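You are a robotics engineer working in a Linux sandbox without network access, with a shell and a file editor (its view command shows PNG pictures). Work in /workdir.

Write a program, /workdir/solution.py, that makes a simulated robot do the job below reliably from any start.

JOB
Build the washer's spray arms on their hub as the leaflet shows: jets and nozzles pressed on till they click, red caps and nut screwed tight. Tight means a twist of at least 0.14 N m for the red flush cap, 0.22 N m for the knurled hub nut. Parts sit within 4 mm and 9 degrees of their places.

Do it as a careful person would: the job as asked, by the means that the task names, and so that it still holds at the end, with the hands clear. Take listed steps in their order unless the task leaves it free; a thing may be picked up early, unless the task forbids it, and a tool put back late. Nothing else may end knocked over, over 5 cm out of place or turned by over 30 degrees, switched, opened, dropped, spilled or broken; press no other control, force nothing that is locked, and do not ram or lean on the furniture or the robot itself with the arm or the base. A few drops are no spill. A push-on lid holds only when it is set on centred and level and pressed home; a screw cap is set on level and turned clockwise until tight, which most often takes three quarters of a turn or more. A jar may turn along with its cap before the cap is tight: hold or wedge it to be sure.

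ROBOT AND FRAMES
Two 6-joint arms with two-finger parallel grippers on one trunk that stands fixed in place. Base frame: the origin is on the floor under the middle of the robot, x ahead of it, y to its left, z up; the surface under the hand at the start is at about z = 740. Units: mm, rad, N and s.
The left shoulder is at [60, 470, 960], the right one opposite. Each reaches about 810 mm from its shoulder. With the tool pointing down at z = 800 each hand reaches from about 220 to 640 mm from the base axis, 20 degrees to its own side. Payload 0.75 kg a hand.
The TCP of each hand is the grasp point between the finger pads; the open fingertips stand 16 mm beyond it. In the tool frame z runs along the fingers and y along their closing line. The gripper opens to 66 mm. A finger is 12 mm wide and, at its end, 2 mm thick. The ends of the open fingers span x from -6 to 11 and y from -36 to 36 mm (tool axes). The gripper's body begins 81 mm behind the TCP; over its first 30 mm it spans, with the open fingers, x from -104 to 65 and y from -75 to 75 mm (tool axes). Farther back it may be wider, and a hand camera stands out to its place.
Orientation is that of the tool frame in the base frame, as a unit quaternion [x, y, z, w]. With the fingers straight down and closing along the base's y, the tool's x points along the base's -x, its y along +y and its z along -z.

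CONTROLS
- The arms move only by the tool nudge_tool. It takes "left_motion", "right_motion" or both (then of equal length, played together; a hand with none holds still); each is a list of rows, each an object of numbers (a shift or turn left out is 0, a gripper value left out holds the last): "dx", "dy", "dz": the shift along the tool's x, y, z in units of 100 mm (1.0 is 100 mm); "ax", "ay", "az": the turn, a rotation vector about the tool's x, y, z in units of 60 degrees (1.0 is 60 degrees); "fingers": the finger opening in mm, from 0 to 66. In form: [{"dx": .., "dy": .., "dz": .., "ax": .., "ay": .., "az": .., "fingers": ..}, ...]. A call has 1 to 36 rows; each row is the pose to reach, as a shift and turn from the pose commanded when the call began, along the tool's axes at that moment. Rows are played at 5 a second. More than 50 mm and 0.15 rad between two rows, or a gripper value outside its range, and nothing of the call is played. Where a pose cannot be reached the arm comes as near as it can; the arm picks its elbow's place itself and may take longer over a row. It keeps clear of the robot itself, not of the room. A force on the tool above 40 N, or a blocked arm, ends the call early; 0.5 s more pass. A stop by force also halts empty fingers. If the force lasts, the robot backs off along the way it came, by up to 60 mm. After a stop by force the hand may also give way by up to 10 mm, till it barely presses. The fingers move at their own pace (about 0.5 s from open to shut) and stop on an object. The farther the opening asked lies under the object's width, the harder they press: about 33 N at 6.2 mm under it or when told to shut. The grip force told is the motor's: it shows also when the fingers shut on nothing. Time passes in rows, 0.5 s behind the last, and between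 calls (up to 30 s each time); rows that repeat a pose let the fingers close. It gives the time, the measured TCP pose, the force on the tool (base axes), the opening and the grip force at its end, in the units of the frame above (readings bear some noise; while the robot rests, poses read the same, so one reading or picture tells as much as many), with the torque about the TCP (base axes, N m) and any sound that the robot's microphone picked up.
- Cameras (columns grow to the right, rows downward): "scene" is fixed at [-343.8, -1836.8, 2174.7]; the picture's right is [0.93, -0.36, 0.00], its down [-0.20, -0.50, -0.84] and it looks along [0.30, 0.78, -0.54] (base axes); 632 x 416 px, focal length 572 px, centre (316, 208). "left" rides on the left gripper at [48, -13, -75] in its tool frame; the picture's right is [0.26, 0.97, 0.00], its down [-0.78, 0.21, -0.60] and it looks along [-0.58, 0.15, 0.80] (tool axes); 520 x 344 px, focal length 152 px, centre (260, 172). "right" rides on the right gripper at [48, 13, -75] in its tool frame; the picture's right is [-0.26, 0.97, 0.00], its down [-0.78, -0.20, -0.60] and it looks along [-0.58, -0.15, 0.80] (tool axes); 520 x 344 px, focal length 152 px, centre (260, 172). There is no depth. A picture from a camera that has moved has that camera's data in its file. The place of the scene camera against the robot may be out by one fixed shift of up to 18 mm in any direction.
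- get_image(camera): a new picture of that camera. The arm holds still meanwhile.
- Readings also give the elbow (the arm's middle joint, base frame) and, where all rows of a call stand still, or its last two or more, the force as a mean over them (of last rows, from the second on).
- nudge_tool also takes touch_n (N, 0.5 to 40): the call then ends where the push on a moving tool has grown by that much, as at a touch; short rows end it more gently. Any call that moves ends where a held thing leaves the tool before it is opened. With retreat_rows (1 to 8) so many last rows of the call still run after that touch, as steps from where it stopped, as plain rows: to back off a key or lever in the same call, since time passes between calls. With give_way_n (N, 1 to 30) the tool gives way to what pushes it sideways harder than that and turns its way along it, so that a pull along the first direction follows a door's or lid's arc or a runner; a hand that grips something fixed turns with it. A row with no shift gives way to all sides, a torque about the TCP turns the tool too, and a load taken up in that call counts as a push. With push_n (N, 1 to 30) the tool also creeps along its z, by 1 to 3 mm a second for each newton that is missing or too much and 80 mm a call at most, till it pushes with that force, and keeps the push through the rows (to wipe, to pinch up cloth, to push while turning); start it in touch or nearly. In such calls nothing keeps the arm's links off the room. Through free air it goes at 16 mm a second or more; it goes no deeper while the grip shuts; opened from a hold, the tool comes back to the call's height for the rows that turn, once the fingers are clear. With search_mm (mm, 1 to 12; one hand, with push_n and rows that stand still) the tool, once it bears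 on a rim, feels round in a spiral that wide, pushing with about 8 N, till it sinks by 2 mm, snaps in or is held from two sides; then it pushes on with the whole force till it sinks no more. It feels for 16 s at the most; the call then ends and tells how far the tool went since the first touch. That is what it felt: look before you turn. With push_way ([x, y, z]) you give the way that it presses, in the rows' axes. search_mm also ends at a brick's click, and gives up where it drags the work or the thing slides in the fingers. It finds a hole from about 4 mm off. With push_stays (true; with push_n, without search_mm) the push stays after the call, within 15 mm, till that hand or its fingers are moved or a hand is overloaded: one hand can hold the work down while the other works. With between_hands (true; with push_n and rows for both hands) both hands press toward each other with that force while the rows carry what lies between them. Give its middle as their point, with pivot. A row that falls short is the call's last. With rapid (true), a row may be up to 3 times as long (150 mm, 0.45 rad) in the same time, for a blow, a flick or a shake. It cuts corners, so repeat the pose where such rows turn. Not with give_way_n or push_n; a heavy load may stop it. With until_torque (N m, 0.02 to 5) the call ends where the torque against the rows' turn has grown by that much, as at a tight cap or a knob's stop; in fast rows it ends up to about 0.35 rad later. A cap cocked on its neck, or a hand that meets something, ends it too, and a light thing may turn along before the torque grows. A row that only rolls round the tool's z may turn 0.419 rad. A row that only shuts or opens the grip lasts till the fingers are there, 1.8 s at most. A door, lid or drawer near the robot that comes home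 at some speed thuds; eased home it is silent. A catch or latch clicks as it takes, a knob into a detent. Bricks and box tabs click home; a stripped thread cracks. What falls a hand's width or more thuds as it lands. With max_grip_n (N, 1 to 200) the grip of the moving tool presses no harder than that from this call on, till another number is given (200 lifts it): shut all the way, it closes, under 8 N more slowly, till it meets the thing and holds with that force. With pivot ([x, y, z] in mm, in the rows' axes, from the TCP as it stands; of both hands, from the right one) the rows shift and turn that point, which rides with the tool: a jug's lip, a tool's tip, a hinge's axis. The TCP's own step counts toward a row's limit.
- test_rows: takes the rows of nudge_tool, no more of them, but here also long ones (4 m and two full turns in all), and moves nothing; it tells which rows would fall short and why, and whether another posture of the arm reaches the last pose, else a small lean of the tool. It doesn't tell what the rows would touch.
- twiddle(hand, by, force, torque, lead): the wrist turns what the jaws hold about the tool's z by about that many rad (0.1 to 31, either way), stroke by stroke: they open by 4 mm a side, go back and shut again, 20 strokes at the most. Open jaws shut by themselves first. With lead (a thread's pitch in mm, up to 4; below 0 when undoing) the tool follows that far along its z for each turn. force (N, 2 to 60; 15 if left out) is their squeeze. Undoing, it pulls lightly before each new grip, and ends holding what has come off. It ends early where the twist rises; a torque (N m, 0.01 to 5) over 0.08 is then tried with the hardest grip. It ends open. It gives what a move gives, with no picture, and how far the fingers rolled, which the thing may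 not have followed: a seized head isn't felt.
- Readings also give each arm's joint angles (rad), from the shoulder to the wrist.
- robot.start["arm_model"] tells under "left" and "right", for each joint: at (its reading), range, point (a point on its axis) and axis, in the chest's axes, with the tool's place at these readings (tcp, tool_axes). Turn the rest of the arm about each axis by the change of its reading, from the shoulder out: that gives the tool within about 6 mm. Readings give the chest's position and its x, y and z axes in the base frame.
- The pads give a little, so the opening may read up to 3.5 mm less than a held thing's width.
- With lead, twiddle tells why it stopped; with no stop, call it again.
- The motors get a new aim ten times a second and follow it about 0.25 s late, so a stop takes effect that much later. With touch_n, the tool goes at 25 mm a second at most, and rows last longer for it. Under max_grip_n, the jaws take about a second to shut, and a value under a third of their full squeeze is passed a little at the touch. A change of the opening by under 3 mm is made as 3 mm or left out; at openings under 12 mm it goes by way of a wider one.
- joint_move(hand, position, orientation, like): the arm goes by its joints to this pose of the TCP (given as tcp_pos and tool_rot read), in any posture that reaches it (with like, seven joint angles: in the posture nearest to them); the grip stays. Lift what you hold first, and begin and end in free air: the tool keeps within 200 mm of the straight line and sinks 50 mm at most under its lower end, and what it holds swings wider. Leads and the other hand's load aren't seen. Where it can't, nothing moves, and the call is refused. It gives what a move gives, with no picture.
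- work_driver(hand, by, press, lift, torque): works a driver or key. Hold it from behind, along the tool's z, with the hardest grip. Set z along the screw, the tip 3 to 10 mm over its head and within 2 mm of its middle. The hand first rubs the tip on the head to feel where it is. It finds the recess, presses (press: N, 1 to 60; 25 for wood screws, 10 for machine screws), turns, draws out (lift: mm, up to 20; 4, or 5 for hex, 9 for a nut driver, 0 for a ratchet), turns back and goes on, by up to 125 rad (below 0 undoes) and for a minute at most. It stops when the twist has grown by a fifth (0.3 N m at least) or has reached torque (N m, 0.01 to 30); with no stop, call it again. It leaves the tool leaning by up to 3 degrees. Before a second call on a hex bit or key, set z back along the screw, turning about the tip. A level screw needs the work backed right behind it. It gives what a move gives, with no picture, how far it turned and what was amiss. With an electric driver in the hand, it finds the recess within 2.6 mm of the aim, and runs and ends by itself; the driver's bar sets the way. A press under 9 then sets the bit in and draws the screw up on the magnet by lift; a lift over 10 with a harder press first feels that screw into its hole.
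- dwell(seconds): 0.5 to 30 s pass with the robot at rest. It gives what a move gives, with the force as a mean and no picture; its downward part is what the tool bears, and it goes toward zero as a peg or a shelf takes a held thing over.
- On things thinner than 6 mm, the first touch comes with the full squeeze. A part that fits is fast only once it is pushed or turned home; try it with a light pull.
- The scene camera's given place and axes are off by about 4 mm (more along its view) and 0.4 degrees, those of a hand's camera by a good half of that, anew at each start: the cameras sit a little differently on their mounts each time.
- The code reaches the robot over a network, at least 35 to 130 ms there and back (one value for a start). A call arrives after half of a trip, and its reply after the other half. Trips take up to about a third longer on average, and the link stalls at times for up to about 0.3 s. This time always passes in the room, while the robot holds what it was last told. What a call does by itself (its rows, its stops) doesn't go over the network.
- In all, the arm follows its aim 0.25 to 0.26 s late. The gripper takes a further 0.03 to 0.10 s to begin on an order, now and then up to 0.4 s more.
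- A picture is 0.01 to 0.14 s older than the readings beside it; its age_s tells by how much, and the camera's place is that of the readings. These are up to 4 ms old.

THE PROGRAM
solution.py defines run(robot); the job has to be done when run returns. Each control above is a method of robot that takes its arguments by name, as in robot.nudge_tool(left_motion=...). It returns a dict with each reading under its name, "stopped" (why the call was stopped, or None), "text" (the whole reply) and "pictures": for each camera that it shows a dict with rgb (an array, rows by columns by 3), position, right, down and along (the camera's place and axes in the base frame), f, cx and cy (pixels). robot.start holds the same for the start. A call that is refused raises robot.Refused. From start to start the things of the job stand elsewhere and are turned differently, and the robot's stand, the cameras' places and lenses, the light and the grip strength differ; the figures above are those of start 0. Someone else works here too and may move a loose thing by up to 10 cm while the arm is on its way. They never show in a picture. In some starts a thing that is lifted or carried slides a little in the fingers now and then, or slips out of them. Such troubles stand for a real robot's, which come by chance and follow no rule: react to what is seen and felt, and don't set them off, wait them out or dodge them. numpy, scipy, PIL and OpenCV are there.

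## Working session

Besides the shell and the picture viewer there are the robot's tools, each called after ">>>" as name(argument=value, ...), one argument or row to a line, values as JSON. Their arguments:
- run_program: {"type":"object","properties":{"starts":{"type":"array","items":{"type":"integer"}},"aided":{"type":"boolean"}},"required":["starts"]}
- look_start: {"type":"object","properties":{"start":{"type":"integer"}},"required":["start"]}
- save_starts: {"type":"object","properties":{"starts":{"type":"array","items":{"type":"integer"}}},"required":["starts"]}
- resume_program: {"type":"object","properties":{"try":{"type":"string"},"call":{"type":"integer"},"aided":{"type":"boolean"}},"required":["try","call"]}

Start 0 reads:
time_s: 0.0
left_tcp_pos: [371.6, 327.0, 1061.8]
left_tool_rot: [0.001, 1.0, 0.005, -0.009]
left_force: [-0.7, 1.2, 0.0]
left_wrist_torque: [0.03, -0.02, -0.02]
left_opening: 66.0
left_finger_force: 0.1
left_joint angles: [0.431, -0.042, 0.0, 1.616, -0.002, 1.588, 0.429]
left_elbow: [102.0, 450.1, 1262.2]
right_tcp_pos: [286.8, -30.0, 1081.4]
right_tool_rot: [-0.004, 1.0, -0.01, -0.005]
right_force: [-0.8, -0.8, -0.2]
right_wrist_torque: [0.03, -0.04, -0.01]
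right_opening: 66.0
right_finger_force: 0.0
right_joint angles: [1.094, 0.607, 0.0, 0.593, 0.002, 1.963, 1.087]
right_elbow: [161.0, -274.1, 1172.9]
chest position: [0.2, 0.1, 960.0]
chest axes: [[1.0, 0.0, 0.0], [0.0, 1.0, 0.0], [0.0, 0.0, 1.0]]
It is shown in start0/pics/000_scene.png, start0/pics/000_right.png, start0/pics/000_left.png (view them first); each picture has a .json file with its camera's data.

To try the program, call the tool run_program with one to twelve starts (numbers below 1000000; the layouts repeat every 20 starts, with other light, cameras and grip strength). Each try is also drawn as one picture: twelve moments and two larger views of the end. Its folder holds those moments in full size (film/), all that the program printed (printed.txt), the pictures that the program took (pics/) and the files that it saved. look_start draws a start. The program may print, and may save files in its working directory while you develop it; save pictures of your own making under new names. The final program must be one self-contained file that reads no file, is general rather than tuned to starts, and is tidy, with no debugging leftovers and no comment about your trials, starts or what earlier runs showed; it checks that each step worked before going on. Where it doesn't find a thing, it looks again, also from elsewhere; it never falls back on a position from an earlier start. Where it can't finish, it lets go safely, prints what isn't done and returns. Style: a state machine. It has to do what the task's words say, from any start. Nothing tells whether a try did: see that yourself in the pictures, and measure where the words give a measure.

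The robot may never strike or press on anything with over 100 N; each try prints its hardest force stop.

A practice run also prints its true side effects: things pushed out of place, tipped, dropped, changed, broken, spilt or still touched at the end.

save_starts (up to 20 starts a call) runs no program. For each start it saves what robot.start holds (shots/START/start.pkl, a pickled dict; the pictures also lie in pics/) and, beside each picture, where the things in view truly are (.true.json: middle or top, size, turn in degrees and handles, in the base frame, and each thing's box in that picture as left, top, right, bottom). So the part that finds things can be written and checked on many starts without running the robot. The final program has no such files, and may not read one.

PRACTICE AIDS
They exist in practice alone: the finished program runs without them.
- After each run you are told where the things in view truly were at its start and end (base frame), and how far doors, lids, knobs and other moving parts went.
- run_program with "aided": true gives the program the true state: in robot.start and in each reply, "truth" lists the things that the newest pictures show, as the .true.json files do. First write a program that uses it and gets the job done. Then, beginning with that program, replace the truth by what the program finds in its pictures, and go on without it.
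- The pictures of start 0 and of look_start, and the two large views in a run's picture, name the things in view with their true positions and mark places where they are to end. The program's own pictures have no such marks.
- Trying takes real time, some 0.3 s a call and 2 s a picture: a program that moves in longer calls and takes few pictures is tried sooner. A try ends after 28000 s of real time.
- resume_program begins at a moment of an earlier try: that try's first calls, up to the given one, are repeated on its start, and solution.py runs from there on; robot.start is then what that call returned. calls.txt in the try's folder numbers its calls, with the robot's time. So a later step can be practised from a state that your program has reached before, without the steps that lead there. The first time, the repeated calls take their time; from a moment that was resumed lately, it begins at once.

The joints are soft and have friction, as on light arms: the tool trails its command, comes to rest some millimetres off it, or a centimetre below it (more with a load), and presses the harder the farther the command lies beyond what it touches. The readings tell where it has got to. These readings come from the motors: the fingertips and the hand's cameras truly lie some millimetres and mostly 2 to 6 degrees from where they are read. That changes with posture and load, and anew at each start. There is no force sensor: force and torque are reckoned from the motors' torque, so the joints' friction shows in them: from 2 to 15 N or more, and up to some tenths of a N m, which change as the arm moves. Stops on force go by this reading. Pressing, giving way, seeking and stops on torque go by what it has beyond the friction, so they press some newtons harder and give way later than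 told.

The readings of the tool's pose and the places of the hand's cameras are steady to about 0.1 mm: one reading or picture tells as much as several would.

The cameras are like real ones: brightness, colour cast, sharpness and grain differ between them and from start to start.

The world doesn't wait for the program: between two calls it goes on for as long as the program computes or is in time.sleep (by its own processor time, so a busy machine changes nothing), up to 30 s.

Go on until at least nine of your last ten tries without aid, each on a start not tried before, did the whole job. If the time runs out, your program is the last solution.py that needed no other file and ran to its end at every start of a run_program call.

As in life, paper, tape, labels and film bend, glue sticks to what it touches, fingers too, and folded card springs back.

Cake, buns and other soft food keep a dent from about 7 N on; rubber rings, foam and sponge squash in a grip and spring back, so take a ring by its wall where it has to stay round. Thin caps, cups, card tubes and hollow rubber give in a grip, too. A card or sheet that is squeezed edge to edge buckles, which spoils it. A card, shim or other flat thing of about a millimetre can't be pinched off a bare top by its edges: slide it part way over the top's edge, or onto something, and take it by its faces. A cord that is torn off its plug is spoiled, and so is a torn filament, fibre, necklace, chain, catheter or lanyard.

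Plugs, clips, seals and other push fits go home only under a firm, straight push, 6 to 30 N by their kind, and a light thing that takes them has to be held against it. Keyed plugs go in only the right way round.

```bash
cd /workdir; ls -laR . | head -50; cat start0/pics/*.json; nproc; free -g; python3 -c "import cv2, scipy, numpy; print(cv2.__version__, scipy.__version__, numpy.__version__)"; python3 --version; pip list 2>/dev/null
```

```text
.:
total 16
drwxr-xr-x  4 agent agent 4096 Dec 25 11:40 .
drwxr-xr-x 22 root  root  4096 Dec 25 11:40 ..
drwxr-xr-x  2 agent agent 4096 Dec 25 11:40 pics
drwxr-xr-x  3 agent agent 4096 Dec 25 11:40 start0

./pics:
total 8
drwxr-xr-x 2 agent agent 4096 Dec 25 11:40 .
drwxr-xr-x 4 agent agent 4096 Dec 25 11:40 ..

./start0:
total 12
drwxr-xr-x 3 agent agent 4096 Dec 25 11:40 .
drwxr-xr-x 4 agent agent 4096 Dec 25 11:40 ..
drwxr-xr-x 2 agent agent 4096 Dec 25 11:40 pics

./start0/pics:
total 948
drwxr-xr-x 2 agent agent   4096 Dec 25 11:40 .
drwxr-xr-x 3 agent agent   4096 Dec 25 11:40 ..
-rw-r--r-- 1 agent agent    195 Jan  1  1970 000_left.json
-rw-r--r-- 1 agent agent 264272 Jan  1  1970 000_left.png
-rw-r--r-- 1 agent agent    197 Jan  1  1970 000_right.json
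-rw-r--r-- 1 agent agent 238215 Jan  1  1970 000_right.png
-rw-r--r-- 1 agent agent    196 Jan  1  1970 000_scene.json
-rw-r--r-- 1 agent agent 439850 Jan  1  1970 000_scene.png
{"position": [324.2, 313.9, 1137.1], "right": [-0.2544, 0.967, 0.0139], "down": [0.7857, 0.1982, 0.5859], "along": [0.5639, 0.1601, -0.8102], "f": 152.4, "cx": 260.0, "cy": 172.0, "age_s": 0.083}{"position": [239.6, -17.2, 1156.2], "right": [0.2483, 0.9684, -0.022], "down": [0.7837, -0.1874, 0.5923], "along": [0.5695, -0.1643, -0.8055], "f": 152.4, "cx": 260.0, "cy": 172.0, "age_s": 0.093}{"position": [-343.8, -1836.8, 2174.7], "right": [0.9322, -0.3619, 0.0], "down": [-0.196, -0.5048, -0.8407], "along": [0.3042, 0.7837, -0.5415], "f": 571.5, "cx": 316.0, "cy": 208.0, "age_s": 0.1}2
               total        used        free      shared  buff/cache   available
Mem:               3           0           3           0           0           3
Swap:              0           0           0
4.12.0 1.16.1 2.3.5
Python 3.13.15
```

View /workdir/start0/pics/000_scene.png

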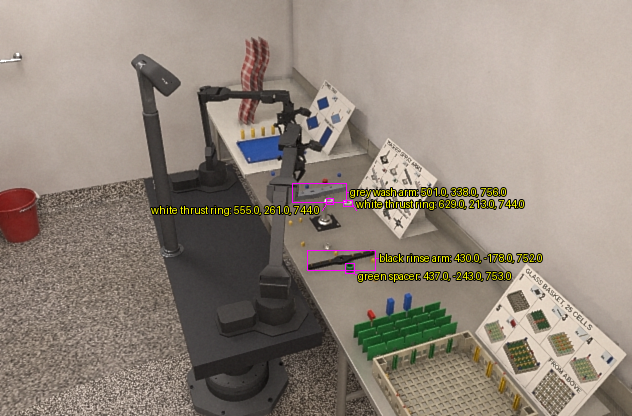

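View /workdir/start0/pics/000_right.png

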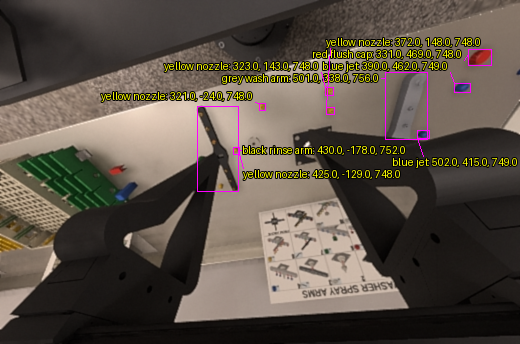

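View /workdir/start0/pics/000_left.png

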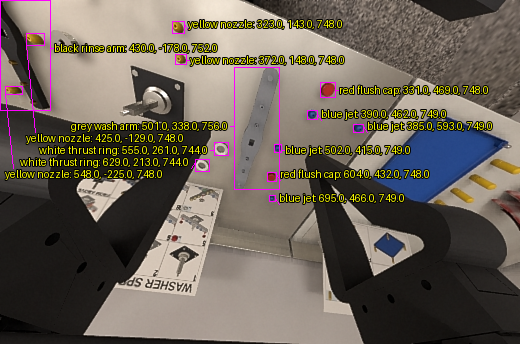

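>>> save_starts(
  starts=[0,1,2,3,4,5,6,7,8,9,10,11,12,13,14,15,16,17,18,19],
)

```text
shots/0: start.pkl, pics/000_scene.true.json, pics/000_right.true.json, pics/000_left.true.json
shots/1: start.pkl, pics/000_scene.true.json, pics/000_right.true.json, pics/000_left.true.json
shots/2: start.pkl, pics/000_scene.true.json, pics/000_right.true.json, pics/000_left.true.json
shots/3: start.pkl, pics/000_scene.true.json, pics/000_right.true.json, pics/000_left.true.json
shots/4: start.pkl, pics/000_scene.true.json, pics/000_right.true.json, pics/000_left.true.json
shots/5: start.pkl, pics/000_scene.true.json, pics/000_right.true.json, pics/000_left.true.json
shots/6: start.pkl, pics/000_scene.true.json, pics/000_right.true.json, pics/000_left.true.json
shots/7: start.pkl, pics/000_scene.true.json, pics/000_right.true.json, pics/000_left.true.json
shots/8: start.pkl, pics/000_scene.true.json, pics/000_right.true.json, pics/000_left.true.json
shots/9: start.pkl, pics/000_scene.true.json, pics/000_right.true.json, pics/000_left.true.json
shots/10: start.pkl, pics/000_scene.true.json, pics/000_right.true.json, pics/000_left.true.json
shots/11: start.pkl, pics/000_scene.true.json, pics/000_right.true.json, pics/000_left.true.json
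shots/12: start.pkl, pics/000_scene.true.json, pics/000_right.true.json, pics/000_left.true.json
shots/13: start.pkl, pics/000_scene.true.json, pics/000_right.true.json, pics/000_left.true.json
shots/14: start.pkl, pics/000_scene.true.json, pics/000_right.true.json, pics/000_left.true.json
shots/15: start.pkl, pics/000_scene.true.json, pics/000_right.true.json, pics/000_left.true.json
shots/16: start.pkl, pics/000_scene.true.json, pics/000_right.true.json, pics/000_left.true.json
shots/17: start.pkl, pics/000_scene.true.json, pics/000_right.true.json, pics/000_left.true.json
shots/18: start.pkl, pics/000_scene.true.json, pics/000_right.true.json, pics/000_left.true.json
shots/19: start.pkl, pics/000_scene.true.json, pics/000_right.true.json, pics/000_left.true.json
```

>>> look_start(
  start=1,
)

```text
time_s: 0.0
left_tcp_pos: [331.0, 257.1, 1106.2]
left_tool_rot: [0.001, 1.0, 0.006, -0.006]
left_force: [-0.1, 0.3, 0.1]
left_wrist_torque: [0.04, 0.01, -0.01]
left_opening: 66.1
left_finger_force: 0.1
left_joint angles: [0.667, -0.026, 0.0, 1.447, -0.002, 1.738, 0.665]
left_elbow: [101.0, 438.1, 1261.1]
right_tcp_pos: [347.1, -60.9, 1017.8]
right_tool_rot: [-0.005, 1.0, -0.01, -0.007]
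right_force: [-0.7, 0.3, 0.1]
right_wrist_torque: [0.02, 0.03, 0.0]
right_opening: 66.1
right_finger_force: 0.1
right_joint angles: [0.96, 0.545, 0.0, 0.92, 0.0, 1.702, 0.949]
right_elbow: [178.9, -301.0, 1185.8]
chest position: [-0.2, -0.2, 960.0]
chest axes: [[1.0, 0.0004, 0.0], [-0.0004, 1.0, 0.0], [0.0, 0.0, 1.0]]
pictures: runs/002_start1/pics/000_scene.png, runs/002_start1/pics/000_right.png, runs/002_start1/pics/000_left.png
```

```bash
cd /workdir; ls -R shots/0 runs; cat shots/0/pics/000_scene.true.json; echo; cat shots/0/pics/000_left.true.json; echo;  cat shots/0/pics/000_right.true.json; python3 -c "
import pickle
d=pickle.load(open('shots/0/start.pkl','rb'))
for k,v in d.items():
    if k!='pictures': print(k, v)
print({k:{kk:(vv.shape if hasattr(vv,'shape') else vv) for kk,vv in v.items()} for k,v in d['pictures'].items()})
"
```

```text
runs:
002_start1

runs/002_start1:
pics

runs/002_start1/pics:
000_left.json
000_left.png
000_right.json
000_right.png
000_scene.json
000_scene.png

shots/0:
pics
start.pkl

shots/0/pics:
000_left.json
000_left.png
000_left.true.json
000_right.json
000_right.png
000_right.true.json
000_scene.json
000_scene.png
000_scene.true.json
{"time_s": 0.0, "things": [{"name": "grey wash arm", "centre": [501.0, 338.0, 756.0], "size": [344.0, 52.0, 33.0], "yaw": 1.0, "tilt": 0, "foot_top_z": [740.0, 773.0], "box": [292, 183, 346, 202]}, {"name": "black rinse arm", "centre": [430.0, -178.0, 752.0], "size": [292.0, 42.0, 24.0], "yaw": 0.0, "tilt": 0, "foot_top_z": [740.0, 764.0], "box": [307, 250, 375, 270]}, {"name": "green spacer", "centre": [437.0, -243.0, 753.0], "size": [34.0, 34.0, 26.0], "yaw": -52.0, "tilt": 0, "foot_top_z": [740.0, 766.0], "box": [345, 263, 354, 273]}, {"name": "white thrust ring", "centre": [555.0, 261.0, 744.0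], "size": [40.0, 40.0, 9.0], "yaw": 20.0, "tilt": 0, "foot_top_z": [740.0, 749.0], "box": [326, 198, 333, 204]}, {"name": "white thrust ring", "centre": [629.0, 213.0, 744.0], "size": [40.0, 40.0, 9.0], "yaw": 131.0, "tilt": 0, "foot_top_z": [740.0, 749.0], "box": [343, 200, 352, 206]}, {"name": "blue jet", "centre": [385.0, 593.0, 749.0], "size": [19.0, 19.0, 18.0], "yaw": 18.0, "tilt": 0, "foot_top_z": [740.0, 758.0]}, {"name": "blue jet", "centre": [502.0, 415.0, 749.0], "size": [19.0, 19.0, 18.0], "yaw": 17.0, "tilt": 0, "foot_top_z": [740.0, 758.0]}, {"name": "blue jet", "centre": [695.0, 466.0, 749.0], "size": [19.0, 19.0, 18.0], "yaw": -66.0, "tilt": 0, "foot_top_z": [740.0, 758.0]}, {"name": "blue jet", "centre": [390.0, 462.0, 749.0], "size": [19.0, 19.0, 18.0], "yaw": -26.0, "tilt": 0, "foot_top_z": [740.0, 758.0]}, {"name": "red flush cap", "centre": [331.0, 469.0, 748.0], "size": [28.0, 28.0, 16.0], "yaw": -65.0, "tilt": 0, "foot_top_z": [740.0, 756.0]}, {"name": "red flush cap", "centre": [604.0, 432.0, 748.0], "size": [28.0, 28.0, 16.0], "yaw": -29.0, "tilt": 0, "foot_top_z": [740.0, 756.0]}, {"name": "yellow nozzle", "centre": [425.0, -129.0, 748.0], "size": [16.0, 16.0, 17.0], "yaw": 18.0, "tilt": 0, "foot_top_z": [740.0, 757.0]}, {"name": "yellow nozzle", "centre": [321.0, -24.0, 748.0], "size": [16.0, 16.0, 17.0], "yaw": 177.0, "tilt": 0, "foot_top_z": [740.0, 757.0]}, {"name": "yellow nozzle", "centre": [548.0, -225.0, 748.0], "size": [16.0, 16.0, 17.0], "yaw": -10.0, "tilt": 0, "foot_top_z": [740.0, 757.0]}, {"name": "yellow nozzle", "centre": [323.0, 143.0, 748.0], "size": [16.0, 16.0, 17.0], "yaw": 46.0, "tilt": 0, "foot_top_z": [740.0, 757.0]}, {"name": "yellow nozzle", "centre": [372.0, 148.0, 748.0], "size": [16.0, 16.0, 17.0], "yaw": -154.0, "tilt":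 0, "foot_top_z": [740.0, 757.0]}]}
{"time_s": 0.0, "things": [{"name": "grey wash arm", "centre": [501.0, 338.0, 756.0], "size": [344.0, 52.0, 33.0], "yaw": 1.0, "tilt": 0, "foot_top_z": [740.0, 773.0], "box": [234, 67, 279, 189]}, {"name": "black rinse arm", "centre": [430.0, -178.0, 752.0], "size": [292.0, 42.0, 24.0], "yaw": 0.0, "tilt": 0, "foot_top_z": [740.0, 764.0], "box": [0, 0, 50, 110]}, {"name": "green spacer", "centre": [437.0, -243.0, 753.0], "size": [34.0, 34.0, 26.0], "yaw": -52.0, "tilt": 0, "foot_top_z": [740.0, 766.0]}, {"name": "white thrust ring", "centre": [555.0, 261.0, 744.0], "size": [40.0, 40.0, 9.0], "yaw": 20.0, "tilt": 0, "foot_top_z": [740.0, 749.0], "box": [214, 142, 228, 155]}, {"name": "white thrust ring", "centre": [629.0, 213.0, 744.0], "size": [40.0, 40.0, 9.0], "yaw": 131.0, "tilt": 0, "foot_top_z": [740.0, 749.0], "box": [195, 159, 209, 171]}, {"name": "blue jet", "centre": [385.0, 593.0, 749.0], "size": [19.0, 19.0, 18.0], "yaw": 18.0, "tilt": 0, "foot_top_z": [740.0, 758.0], "box": [353, 124, 363, 132]}, {"name": "blue jet", "centre": [502.0, 415.0, 749.0], "size": [19.0, 19.0, 18.0], "yaw": 17.0, "tilt": 0, "foot_top_z": [740.0, 758.0], "box": [274, 144, 281, 152]}, {"name": "blue jet", "centre": [695.0, 466.0, 749.0], "size": [19.0, 19.0, 18.0], "yaw": -66.0, "tilt": 0, "foot_top_z": [740.0, 758.0], "box": [269, 195, 275, 201]}, {"name": "blue jet", "centre": [390.0, 462.0, 749.0], "size": [19.0, 19.0, 18.0], "yaw": -26.0, "tilt": 0, "foot_top_z": [740.0, 758.0], "box": [307, 110, 317, 119]}, {"name": "red flush cap", "centre": [331.0, 469.0, 748.0], "size": [28.0, 28.0, 16.0], "yaw": -65.0, "tilt": 0, "foot_top_z": [740.0, 756.0], "box": [320, 82, 335, 97]}, {"name": "red flush cap", "centre": [604.0, 432.0, 748.0], "size": [28.0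, 28.0, 16.0], "yaw": -29.0, "tilt": 0, "foot_top_z": [740.0, 756.0], "box": [267, 172, 276, 181]}, {"name": "yellow nozzle", "centre": [425.0, -129.0, 748.0], "size": [16.0, 16.0, 17.0], "yaw": 18.0, "tilt": 0, "foot_top_z": [740.0, 757.0], "box": [26, 33, 44, 45]}, {"name": "yellow nozzle", "centre": [321.0, -24.0, 748.0], "size": [16.0, 16.0, 17.0], "yaw": 177.0, "tilt": 0, "foot_top_z": [740.0, 757.0]}, {"name": "yellow nozzle", "centre": [548.0, -225.0, 748.0], "size": [16.0, 16.0, 17.0], "yaw": -10.0, "tilt": 0, "foot_top_z": [740.0, 757.0], "box": [5, 86, 22, 94]}, {"name": "yellow nozzle", "centre": [323.0, 143.0, 748.0], "size": [16.0, 16.0, 17.0], "yaw": 46.0, "tilt": 0, "foot_top_z": [740.0, 757.0], "box": [172, 21, 184, 33]}, {"name": "yellow nozzle", "centre": [372.0, 148.0, 748.0], "size": [16.0, 16.0, 17.0], "yaw": -154.0, "tilt": 0, "foot_top_z": [740.0, 757.0], "box": [175, 54, 186, 64]}]}
{"time_s": 0.0, "things": [{"name": "grey wash arm", "centre": [501.0, 338.0, 756.0], "size": [344.0, 52.0, 33.0], "yaw": 1.0, "tilt": 0, "foot_top_z": [740.0, 773.0], "box": [385, 72, 427, 139]}, {"name": "black rinse arm", "centre": [430.0, -178.0, 752.0], "size": [292.0, 42.0, 24.0], "yaw": 0.0, "tilt": 0, "foot_top_z": [740.0, 764.0], "box": [197, 106, 238, 191]}, {"name": "green spacer", "centre": [437.0, -243.0, 753.0], "size": [34.0, 34.0, 26.0], "yaw": -52.0, "tilt": 0, "foot_top_z": [740.0, 766.0]}, {"name": "white thrust ring", "centre": [555.0, 261.0, 744.0], "size": [40.0, 40.0, 9.0], "yaw": 20.0, "tilt": 0, "foot_top_z": [740.0, 749.0]}, {"name": "white thrust ring", "centre": [629.0, 213.0, 744.0], "size": [40.0, 40.0, 9.0], "yaw": 131.0, "tilt": 0, "foot_top_z": [740.0, 749.0]}, {"name": "blue jet", "centre": [385.0, 593.0, 749.0], "size": [19.0, 19.0, 18.0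], "yaw": 18.0, "tilt": 0, "foot_top_z": [740.0, 758.0]}, {"name": "blue jet", "centre": [502.0, 415.0, 749.0], "size": [19.0, 19.0, 18.0], "yaw": 17.0, "tilt": 0, "foot_top_z": [740.0, 758.0], "box": [417, 130, 429, 138]}, {"name": "blue jet", "centre": [695.0, 466.0, 749.0], "size": [19.0, 19.0, 18.0], "yaw": -66.0, "tilt": 0, "foot_top_z": [740.0, 758.0]}, {"name": "blue jet", "centre": [390.0, 462.0, 749.0], "size": [19.0, 19.0, 18.0], "yaw": -26.0, "tilt": 0, "foot_top_z": [740.0, 758.0], "box": [454, 83, 470, 92]}, {"name": "red flush cap", "centre": [331.0, 469.0, 748.0], "size": [28.0, 28.0, 16.0], "yaw": -65.0, "tilt": 0, "foot_top_z": [740.0, 756.0], "box": [468, 49, 491, 65]}, {"name": "red flush cap", "centre": [604.0, 432.0, 748.0], "size": [28.0, 28.0, 16.0], "yaw": -29.0, "tilt": 0, "foot_top_z": [740.0, 756.0]}, {"name": "yellow nozzle", "centre": [425.0, -129.0, 748.0], "size": [16.0, 16.0, 17.0], "yaw": 18.0, "tilt": 0, "foot_top_z": [740.0, 757.0], "box": [233, 147, 239, 154]}, {"name": "yellow nozzle", "centre": [321.0, -24.0, 748.0], "size": [16.0, 16.0, 17.0], "yaw": 177.0, "tilt": 0, "foot_top_z": [740.0, 757.0], "box": [259, 103, 265, 110]}, {"name": "yellow nozzle", "centre": [548.0, -225.0, 748.0], "size": [16.0, 16.0, 17.0], "yaw": -10.0, "tilt": 0, "foot_top_z": [740.0, 757.0]}, {"name": "yellow nozzle", "centre": [323.0, 143.0, 748.0], "size": [16.0, 16.0, 17.0], "yaw": 46.0, "tilt": 0, "foot_top_z": [740.0, 757.0], "box": [325, 87, 333, 95]}, {"name": "yellow nozzle", "centre": [372.0, 148.0, 748.0], "size": [16.0, 16.0, 17.0], "yaw": -154.0, "tilt": 0, "foot_top_z": [740.0, 757.0], "box": [326, 107, 334, 114]}]}stopped None
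text time_s: 0.0
left_tcp_pos: [371.6, 327.0, 1061.8]
left_tool_rot: [0.001, 1.0, 0.005, -0.009]
left_force: [-0.7, 1.2, 0.0]
left_wrist_torque: [0.03, -0.02, -0.02]
left_opening: 66.0
left_finger_force: 0.1
left_joint angles: [0.431, -0.042, 0.0, 1.616, -0.002, 1.588, 0.429]
left_elbow: [102.0, 450.1, 1262.2]
right_tcp_pos: [286.8, -30.0, 1081.4]
right_tool_rot: [-0.004, 1.0, -0.01, -0.005]
right_force: [-0.8, -0.8, -0.2]
right_wrist_torque: [0.03, -0.04, -0.01]
right_opening: 66.0
right_finger_force: 0.0
right_joint angles: [1.094, 0.607, 0.0, 0.593, 0.002, 1.963, 1.087]
right_elbow: [161.0, -274.1, 1172.9]
chest position: [0.2, 0.1, 960.0]
chest axes: [[1.0, 0.0, 0.0], [0.0, 1.0, 0.0], [0.0, 0.0, 1.0]]
time_s 0.0
left_tcp_pos [371.6, 327.0, 1061.8]
left_tool_rot [0.001, 1.0, 0.005, -0.009]
left_force [-0.7, 1.2, 0.0]
left_wrist_torque [0.03, -0.02, -0.02]
left_opening 66.0
left_finger_force 0.1
left_joint angles [0.431, -0.042, 0.0, 1.616, -0.002, 1.588, 0.429]
left_elbow [102.0, 450.1, 1262.2]
right_tcp_pos [286.8, -30.0, 1081.4]
right_tool_rot [-0.004, 1.0, -0.01, -0.005]
right_force [-0.8, -0.8, -0.2]
right_wrist_torque [0.03, -0.04, -0.01]
right_opening 66.0
right_finger_force 0.0
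right_joint angles [1.094, 0.607, 0.0, 0.593, 0.002, 1.963, 1.087]
right_elbow [161.0, -274.1, 1172.9]
chest position [0.2, 0.1, 960.0]
chest axes [[1.0, 0.0, 0.0], [0.0, 1.0, 0.0], [0.0, 0.0, 1.0]]
arm_model {'left': {'at': [0.43127, -0.04259, 0.0, 1.616, -0.00175, 1.58825, 0.42848], 'range': [[-3.05433, 3.05433], [-1.81514, 1.22173], [0.0, 0.0], [0.03491, 3.10669], [-3.05433, 3.05433], [-1.8326, 2.19911], [-3.05433, 3.05433]], 'point': [[60.0, 470.0, -48.0], [60.0, 470.0, 0.0], [60.0, 470.0, 0.0], [102.4, 450.5, 302.3], [284.1, 366.9, 301.8], [375.0, 325.1, 301.5], [373.1, 326.1, 196.8]], 'axis': [[0.0, 0.0, -1.0], [0.418, 0.9085, 0.0], [0.0, 0.0, 0.0], [0.418, 0.9085, 0.0], [-0.9085, 0.418, 0.0025], [0.418, 0.9085, 0.0017], [0.0174, -0.0099, 0.9998]], 'slides': [False, False, False, False, False, False, False], 'tcp': [371.6, 327.1, 101.8], 'tool_axes': [[-0.9999, 0.0018, 0.0166], [0.0019, 1.0, 0.0099], [-0.0166, 0.0099, -0.9998]]}, 'right': {'at': [1.09467, 0.60668, 0.0, 0.59411, 0.00087, 1.96384, 1.08682], 'range': [[-3.05433, 3.05433], [-1.81514, 1.22173], [0.0, 0.0], [0.03491, 3.10669], [-3.05433, 3.05433], [-1.8326, 2.19911], [-3.05433, 3.05433]], 'point': [[60.0, -470.0, -48.1], [60.0, -470.0, 0.0], [60.0, -470.0, 0.0], [160.8, -274.5, 212.5], [246.3, -108.7, 284.8], [289.0, -25.9, 321.0], [287.8, -28.0, 216.3]], 'axis': [[0.0, 0.0, 1.0], [-0.8888, 0.4583, 0.0], [0.0, 0.0, 0.0], [-0.8888, 0.4583, 0.0], [0.4273, 0.8287, 0.3616], [-0.889, 0.458, 0.0009], [-0.0113, -0.0201, -0.9997]], 'slides': [False, False, False, False, False, False, False], 'tcp': [286.8, -29.9, 121.3], 'tool_axes': [[-0.9999, -0.0074, 0.0107], [-0.0076, 0.9998, -0.02], [-0.0105, -0.02, -0.9997]]}}
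{'scene': {'position': (3,), 'right': (3,), 'down': (3,), 'along': (3,), 'f': 571.5, 'cx': 316.0, 'cy': 208.0, 'age_s': 0.1, 'rgb': (416, 632, 3)}, 'right': {'position': (3,), 'right': (3,), 'down': (3,), 'along': (3,), 'f': 152.4, 'cx': 260.0, 'cy': 172.0, 'age_s': 0.093, 'rgb': (344, 520, 3)}, 'left': {'position': (3,), 'right': (3,), 'down': (3,), 'along': (3,), 'f': 152.4, 'cx': 260.0, 'cy': 172.0, 'age_s': 0.083, 'rgb': (344, 520, 3)}}
```

```bash
cd /workdir; mkdir -p v; python3 -c "
from PIL import Image
im=Image.open('shots/0/pics/000_scene.png'); im.crop((260,120,460,290)).resize((1400,1190),Image.LANCZOS).save('v/a.png')
im=Image.open('shots/0/pics/000_left.png'); im.resize((1560,1032),Image.LANCZOS).save('v/b.png')
im=Image.open('shots/0/pics/000_right.png'); im.resize((1560,1032),Image.LANCZOS).save('v/c.png')
"
```

```text
(no output)
```

View /workdir/v/a.png

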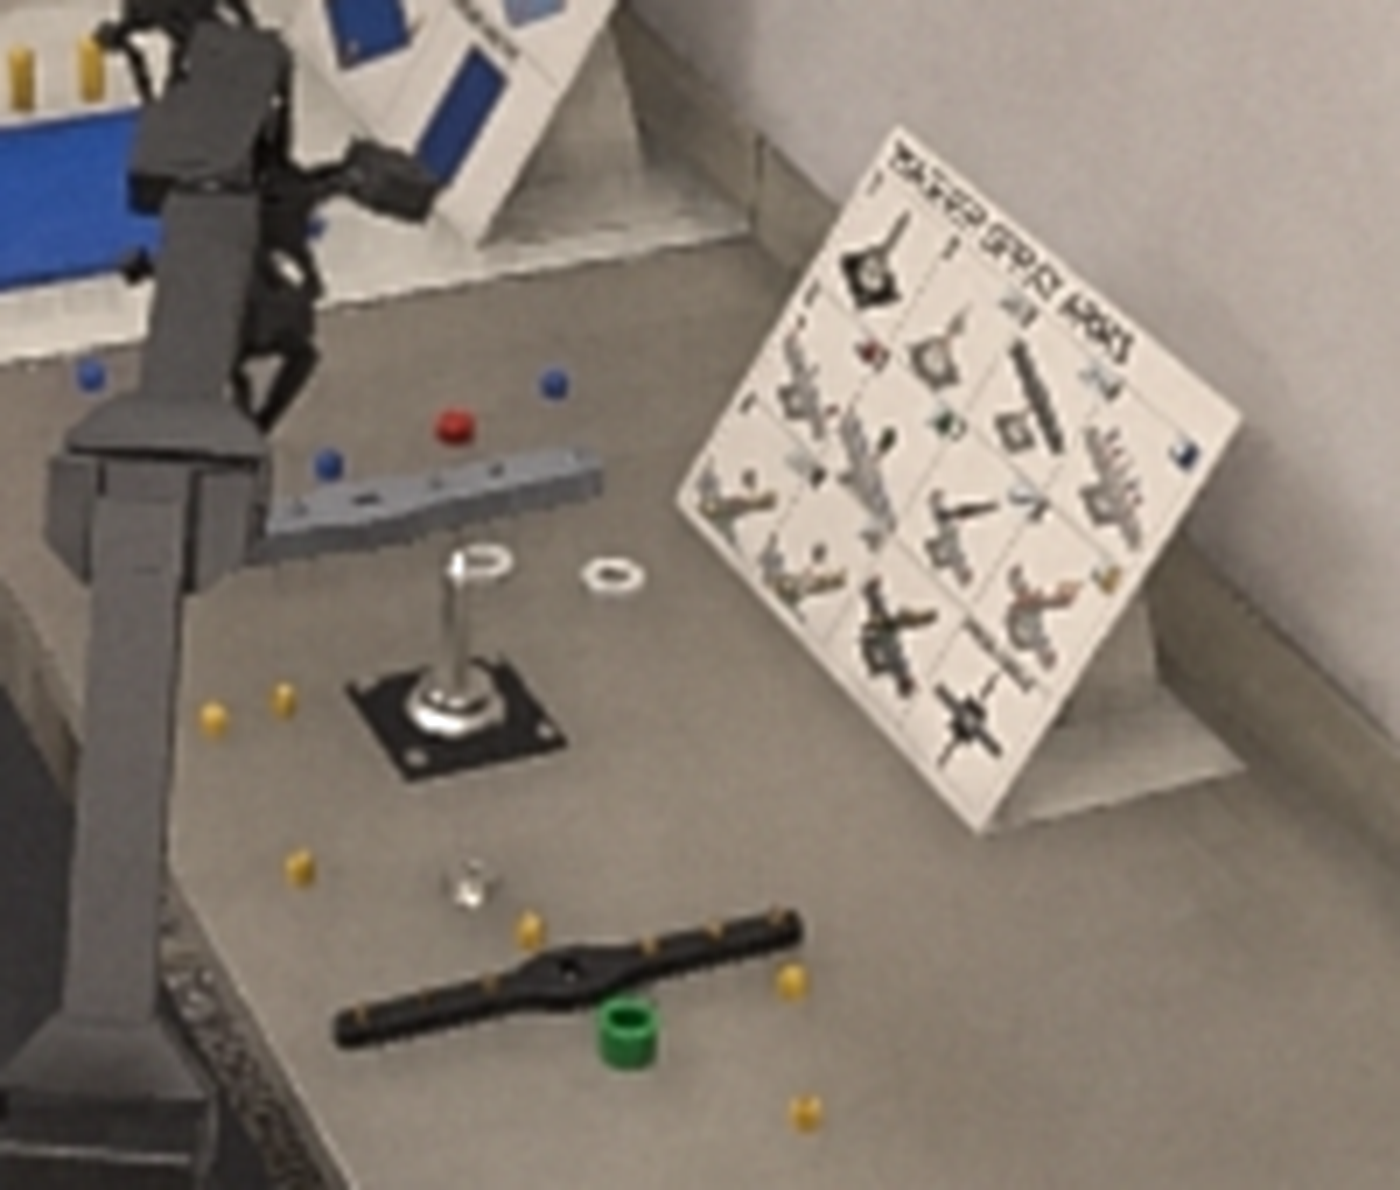

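View /workdir/v/b.png

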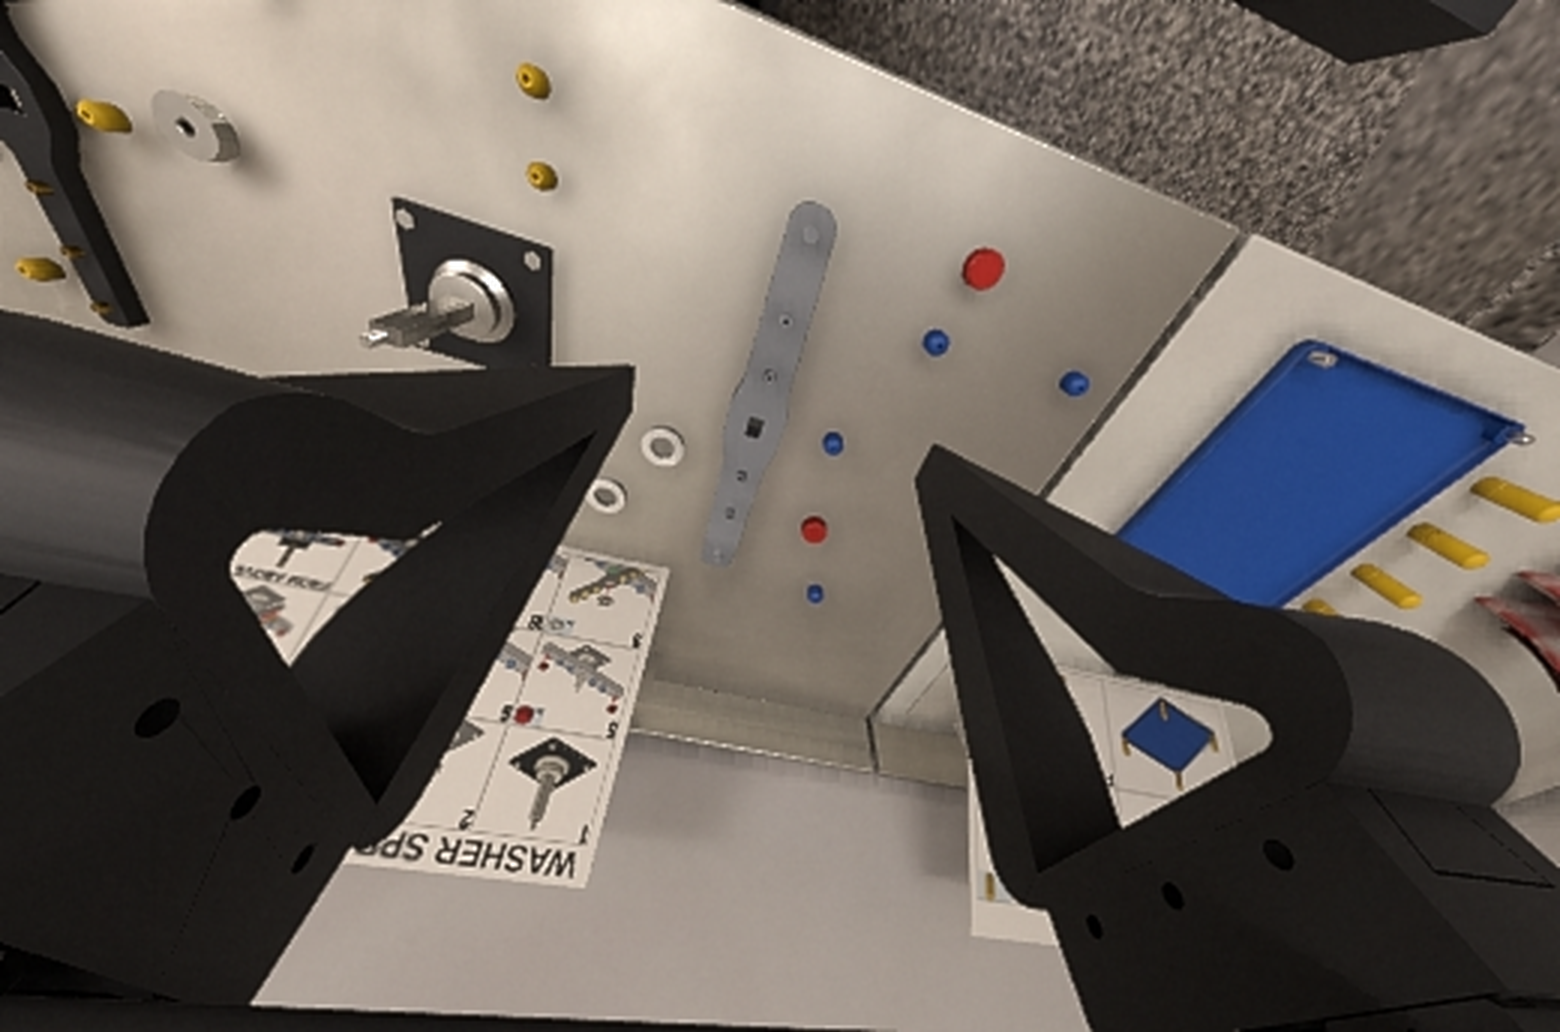

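View /workdir/v/c.png

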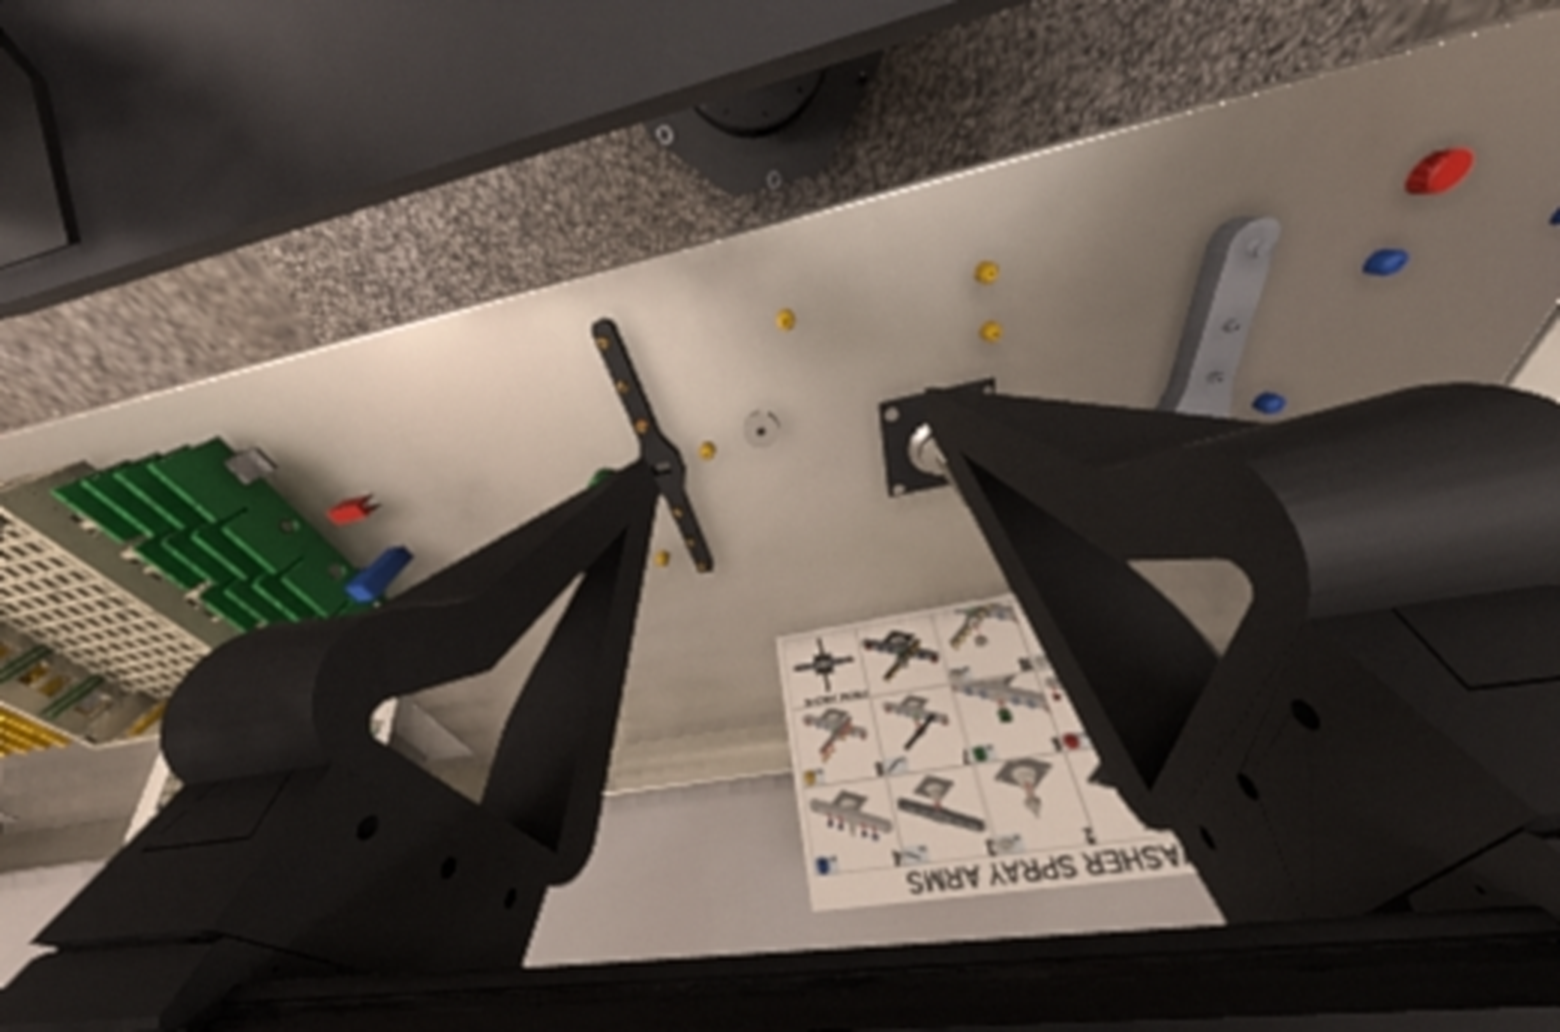

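```bash
cd /workdir; cat > lay.py <<'E'
import json,glob
for s in range(20):
    d={}
    for c in ['scene','left','right']:
        for t in json.load(open(f'shots/{s}/pics/000_{c}.true.json'))['things']:
            d[(t['name'],tuple(t['centre']))]=t
    out={}
    for (n,c),t in d.items():
        out.setdefault(n,[]).append((int(c[0]),int(c[1]))+((int(t['yaw']),) if 'arm' in n else ())+(('T',t['tilt']) if t['tilt'] else ()))
    print(s,' '.join(f"{n.split()[-1] if 'arm' not in n else n.split()[1]}:{v}" for n,v in out.items()).replace(', ',','))
E
python3 lay.py
python3 -c "
from PIL import Image
W=Image.new('RGB',(5*400,4*320))
for s in range(20):
    im=Image.open(f'shots/{s}/pics/000_scene.png'); print(s,im.size, end=' '); W.paste(im.crop((240,130,440,290)).resize((400,320),Image.LANCZOS),((s%5)*400,(s//5)*320))
W.save('v/a.png')
"
```

```text
0 wash:[(501,338,1)] rinse:[(430,-178,0)] spacer:[(437,-243)] ring:[(555,261),(629,213)] jet:[(385,593),(502,415),(695,466),(390,462)] cap:[(331,469),(604,432)] nozzle:[(425,-129),(321,-24),(548,-225),(323,143),(372,148)]
1 wash:[(437,307,-1)] rinse:[(460,-231,-14)] spacer:[(306,-10)] ring:[(601,-19),(269,162)] jet:[(522,157),(365,196),(360,399),(302,429)] cap:[(603,376),(406,506)] nozzle:[(285,-174),(405,-342),(290,-429),(437,146)] nut:[(307,94)]
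2 wash:[(462,221,5)] rinse:[(443,-259,-14)] spacer:[(385,142)] ring:[(464,398),(616,135)] jet:[(474,-172),(389,362),(436,298),(411,55)] cap:[(528,77),(547,345)] nozzle:[(311,-390),(361,-37),(355,-100),(386,-154)] nut:[(365,-365)]
3 wash:[(531,257,-6)] rinse:[(456,-233,178)] spacer:[(400,-137)] ring:[(659,-65),(448,141)] jet:[(611,113),(541,112),(552,54),(412,371)] cap:[(609,40),(322,263)] nozzle:[(455,-289),(449,-334),(641,-405),(331,-397),(526,-166)]
4 wash:[(470,245,0)] rinse:[(480,-429,-40)] spacer:[(478,-155)] ring:[(358,-108),(277,149)] jet:[(367,19),(423,184),(473,476),(359,-45)] cap:[(371,402),(628,359)] nozzle:[(514,-233),(624,71),(372,-239),(553,-264),(636,-210)]
5 wash:[(490,195,0)] rinse:[(466,-279,-1)] spacer:[(573,-32)] ring:[(362,-36),(409,343)] jet:[(375,76),(331,307),(304,61)] cap:[(360,29),(587,297)] nozzle:[(654,-52),(514,-388),(557,-137),(332,-341),(614,-396),(341,-155)]
6 wash:[(520,195,0)] rinse:[(454,-433,74)] spacer:[(540,95)] ring:[(634,-93),(376,58)] jet:[(425,348),(550,257),(435,105),(482,299)] cap:[(418,272),(587,341)] nozzle:[(428,-94),(408,-171),(497,-242),(561,-209)] nut:[(485,-185)]
7 wash:[(458,342,0)] rinse:[(613,-238,99)] spacer:[(501,-7)] ring:[(564,194),(595,124)] jet:[(463,486),(382,103),(368,285),(417,409)] cap:[(510,483),(630,417)] nozzle:[(292,194),(341,-81),(395,-114),(399,-30)] nut:[(526,-166)]
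8 wash:[(557,400,-5)] rinse:[(603,-274,1)] spacer:[(543,83)] ring:[(595,0),(332,-15)] jet:[(342,41),(598,174),(291,102),(427,296)] cap:[(458,75),(508,145)] nozzle:[(455,-202),(312,-368),(328,-231)] nut:[(398,-188)]
9 wash:[(470,245,0)] rinse:[(479,-257,2)] spacer:[(537,-165)] ring:[(401,338),(532,134)] jet:[(368,44),(581,-63),(585,-21)] cap:[(534,336),(612,55)] nozzle:[(453,-122),(339,-110),(301,-47),(476,91),(534,-328)] nut:[(326,-385)]
10 wash:[(449,92,2)] rinse:[(587,-626,-20)] spacer:[(587,28)] ring:[(540,-75),(585,-149)] jet:[(632,-245),(676,98),(575,208),(463,203)] cap:[(307,190),(415,183)] nozzle:[(424,-348),(459,-419),(329,-325),(518,-313),(384,-342)]
11 wash:[(500,247,3)] rinse:[(453,-256,8)] spacer:[(314,39)] ring:[(350,318),(504,113)] jet:[(569,180),(609,127)] cap:[(320,422),(543,339)] nozzle:[(484,-141),(424,-388),(437,-189),(726,-232)] nut:[(381,-103)]
12 wash:[(453,224,-8)] rinse:[(470,-290,0)] spacer:[(646,-103)] ring:[(455,-222),(314,-22)] jet:[(423,62),(289,99),(574,145),(372,-36)] cap:[(494,78),(440,373)] nozzle:[(391,-363),(501,-133),(422,-420),(559,-75),(299,-137)]
13 wash:[(449,150,-2)] rinse:[(393,-351,-92)] spacer:[(562,-214)] ring:[(283,58),(359,-105)] jet:[(495,55),(588,229),(541,271),(448,64)] cap:[(552,355),(389,384)] nozzle:[(306,-409),(509,-276),(531,-321)] nut:[(584,-48)]
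14 wash:[(485,249,-1)] rinse:[(487,-233,10)] spacer:[(575,-1)] ring:[(418,177),(601,-137)] jet:[(381,350),(537,134),(570,320)] cap:[(335,47),(621,337)] nozzle:[(298,-323),(489,-363),(531,-87)] nut:[(371,-89)]
15 wash:[(520,245,0)] rinse:[(360,-339,-84)] spacer:[(507,-337)] ring:[(433,63),(432,336)] jet:[(693,438),(515,184),(531,331),(363,156)] cap:[(472,440),(536,100)] nozzle:[(388,-154),(400,-41),(623,-79),(515,-228),(515,-178)]
16 wash:[(512,200,1)] rinse:[(444,-225,-7)] spacer:[(467,-339)] ring:[(441,118),(343,290)] jet:[(640,427),(585,92),(621,272),(350,105)] cap:[(290,418),(431,284)] nozzle:[(312,-80),(301,29),(287,-396)] nut:[(483,-421)]
17 wash:[(506,331,8)] rinse:[(431,-178,1)] spacer:[(369,23)] ring:[(601,12),(489,-105)] jet:[(443,461),(406,212),(541,164),(587,182)] cap:[(497,244),(316,487)] nozzle:[(672,-247),(529,-54),(440,-294),(504,-373),(431,-401)]
18 wash:[(548,318,-1)] rinse:[(580,-216,13)] spacer:[(387,-46)] ring:[(711,229),(368,75)] jet:[(653,125),(367,418),(741,454),(545,379)] cap:[(388,233),(450,479)] nozzle:[(478,-52),(347,-254),(459,-119)] nut:[(454,201)]
19 wash:[(447,299,0)] rinse:[(470,-167,-8)] spacer:[(466,160)] ring:[(556,-37),(590,117)] jet:[(435,513),(289,367),(451,381)] cap:[(319,240),(275,454)] nozzle:[(334,-298),(272,-52),(268,-242),(352,-83),(548,-249),(344,-47)]
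0 (632, 416) 1 (632, 416) 2 (632, 416) 3 (632, 416) 4 (632, 416) 5 (632, 416) 6 (632, 416) 7 (632, 416) 8 (632, 416) 9 (632, 416) 10 (632, 416) 11 (632, 416) 12 (632, 416) 13 (632, 416) 14 (632, 416) 15 (632, 416) 16 (632, 416) 17 (632, 416) 18 (632, 416) 19 (632, 416) 
```

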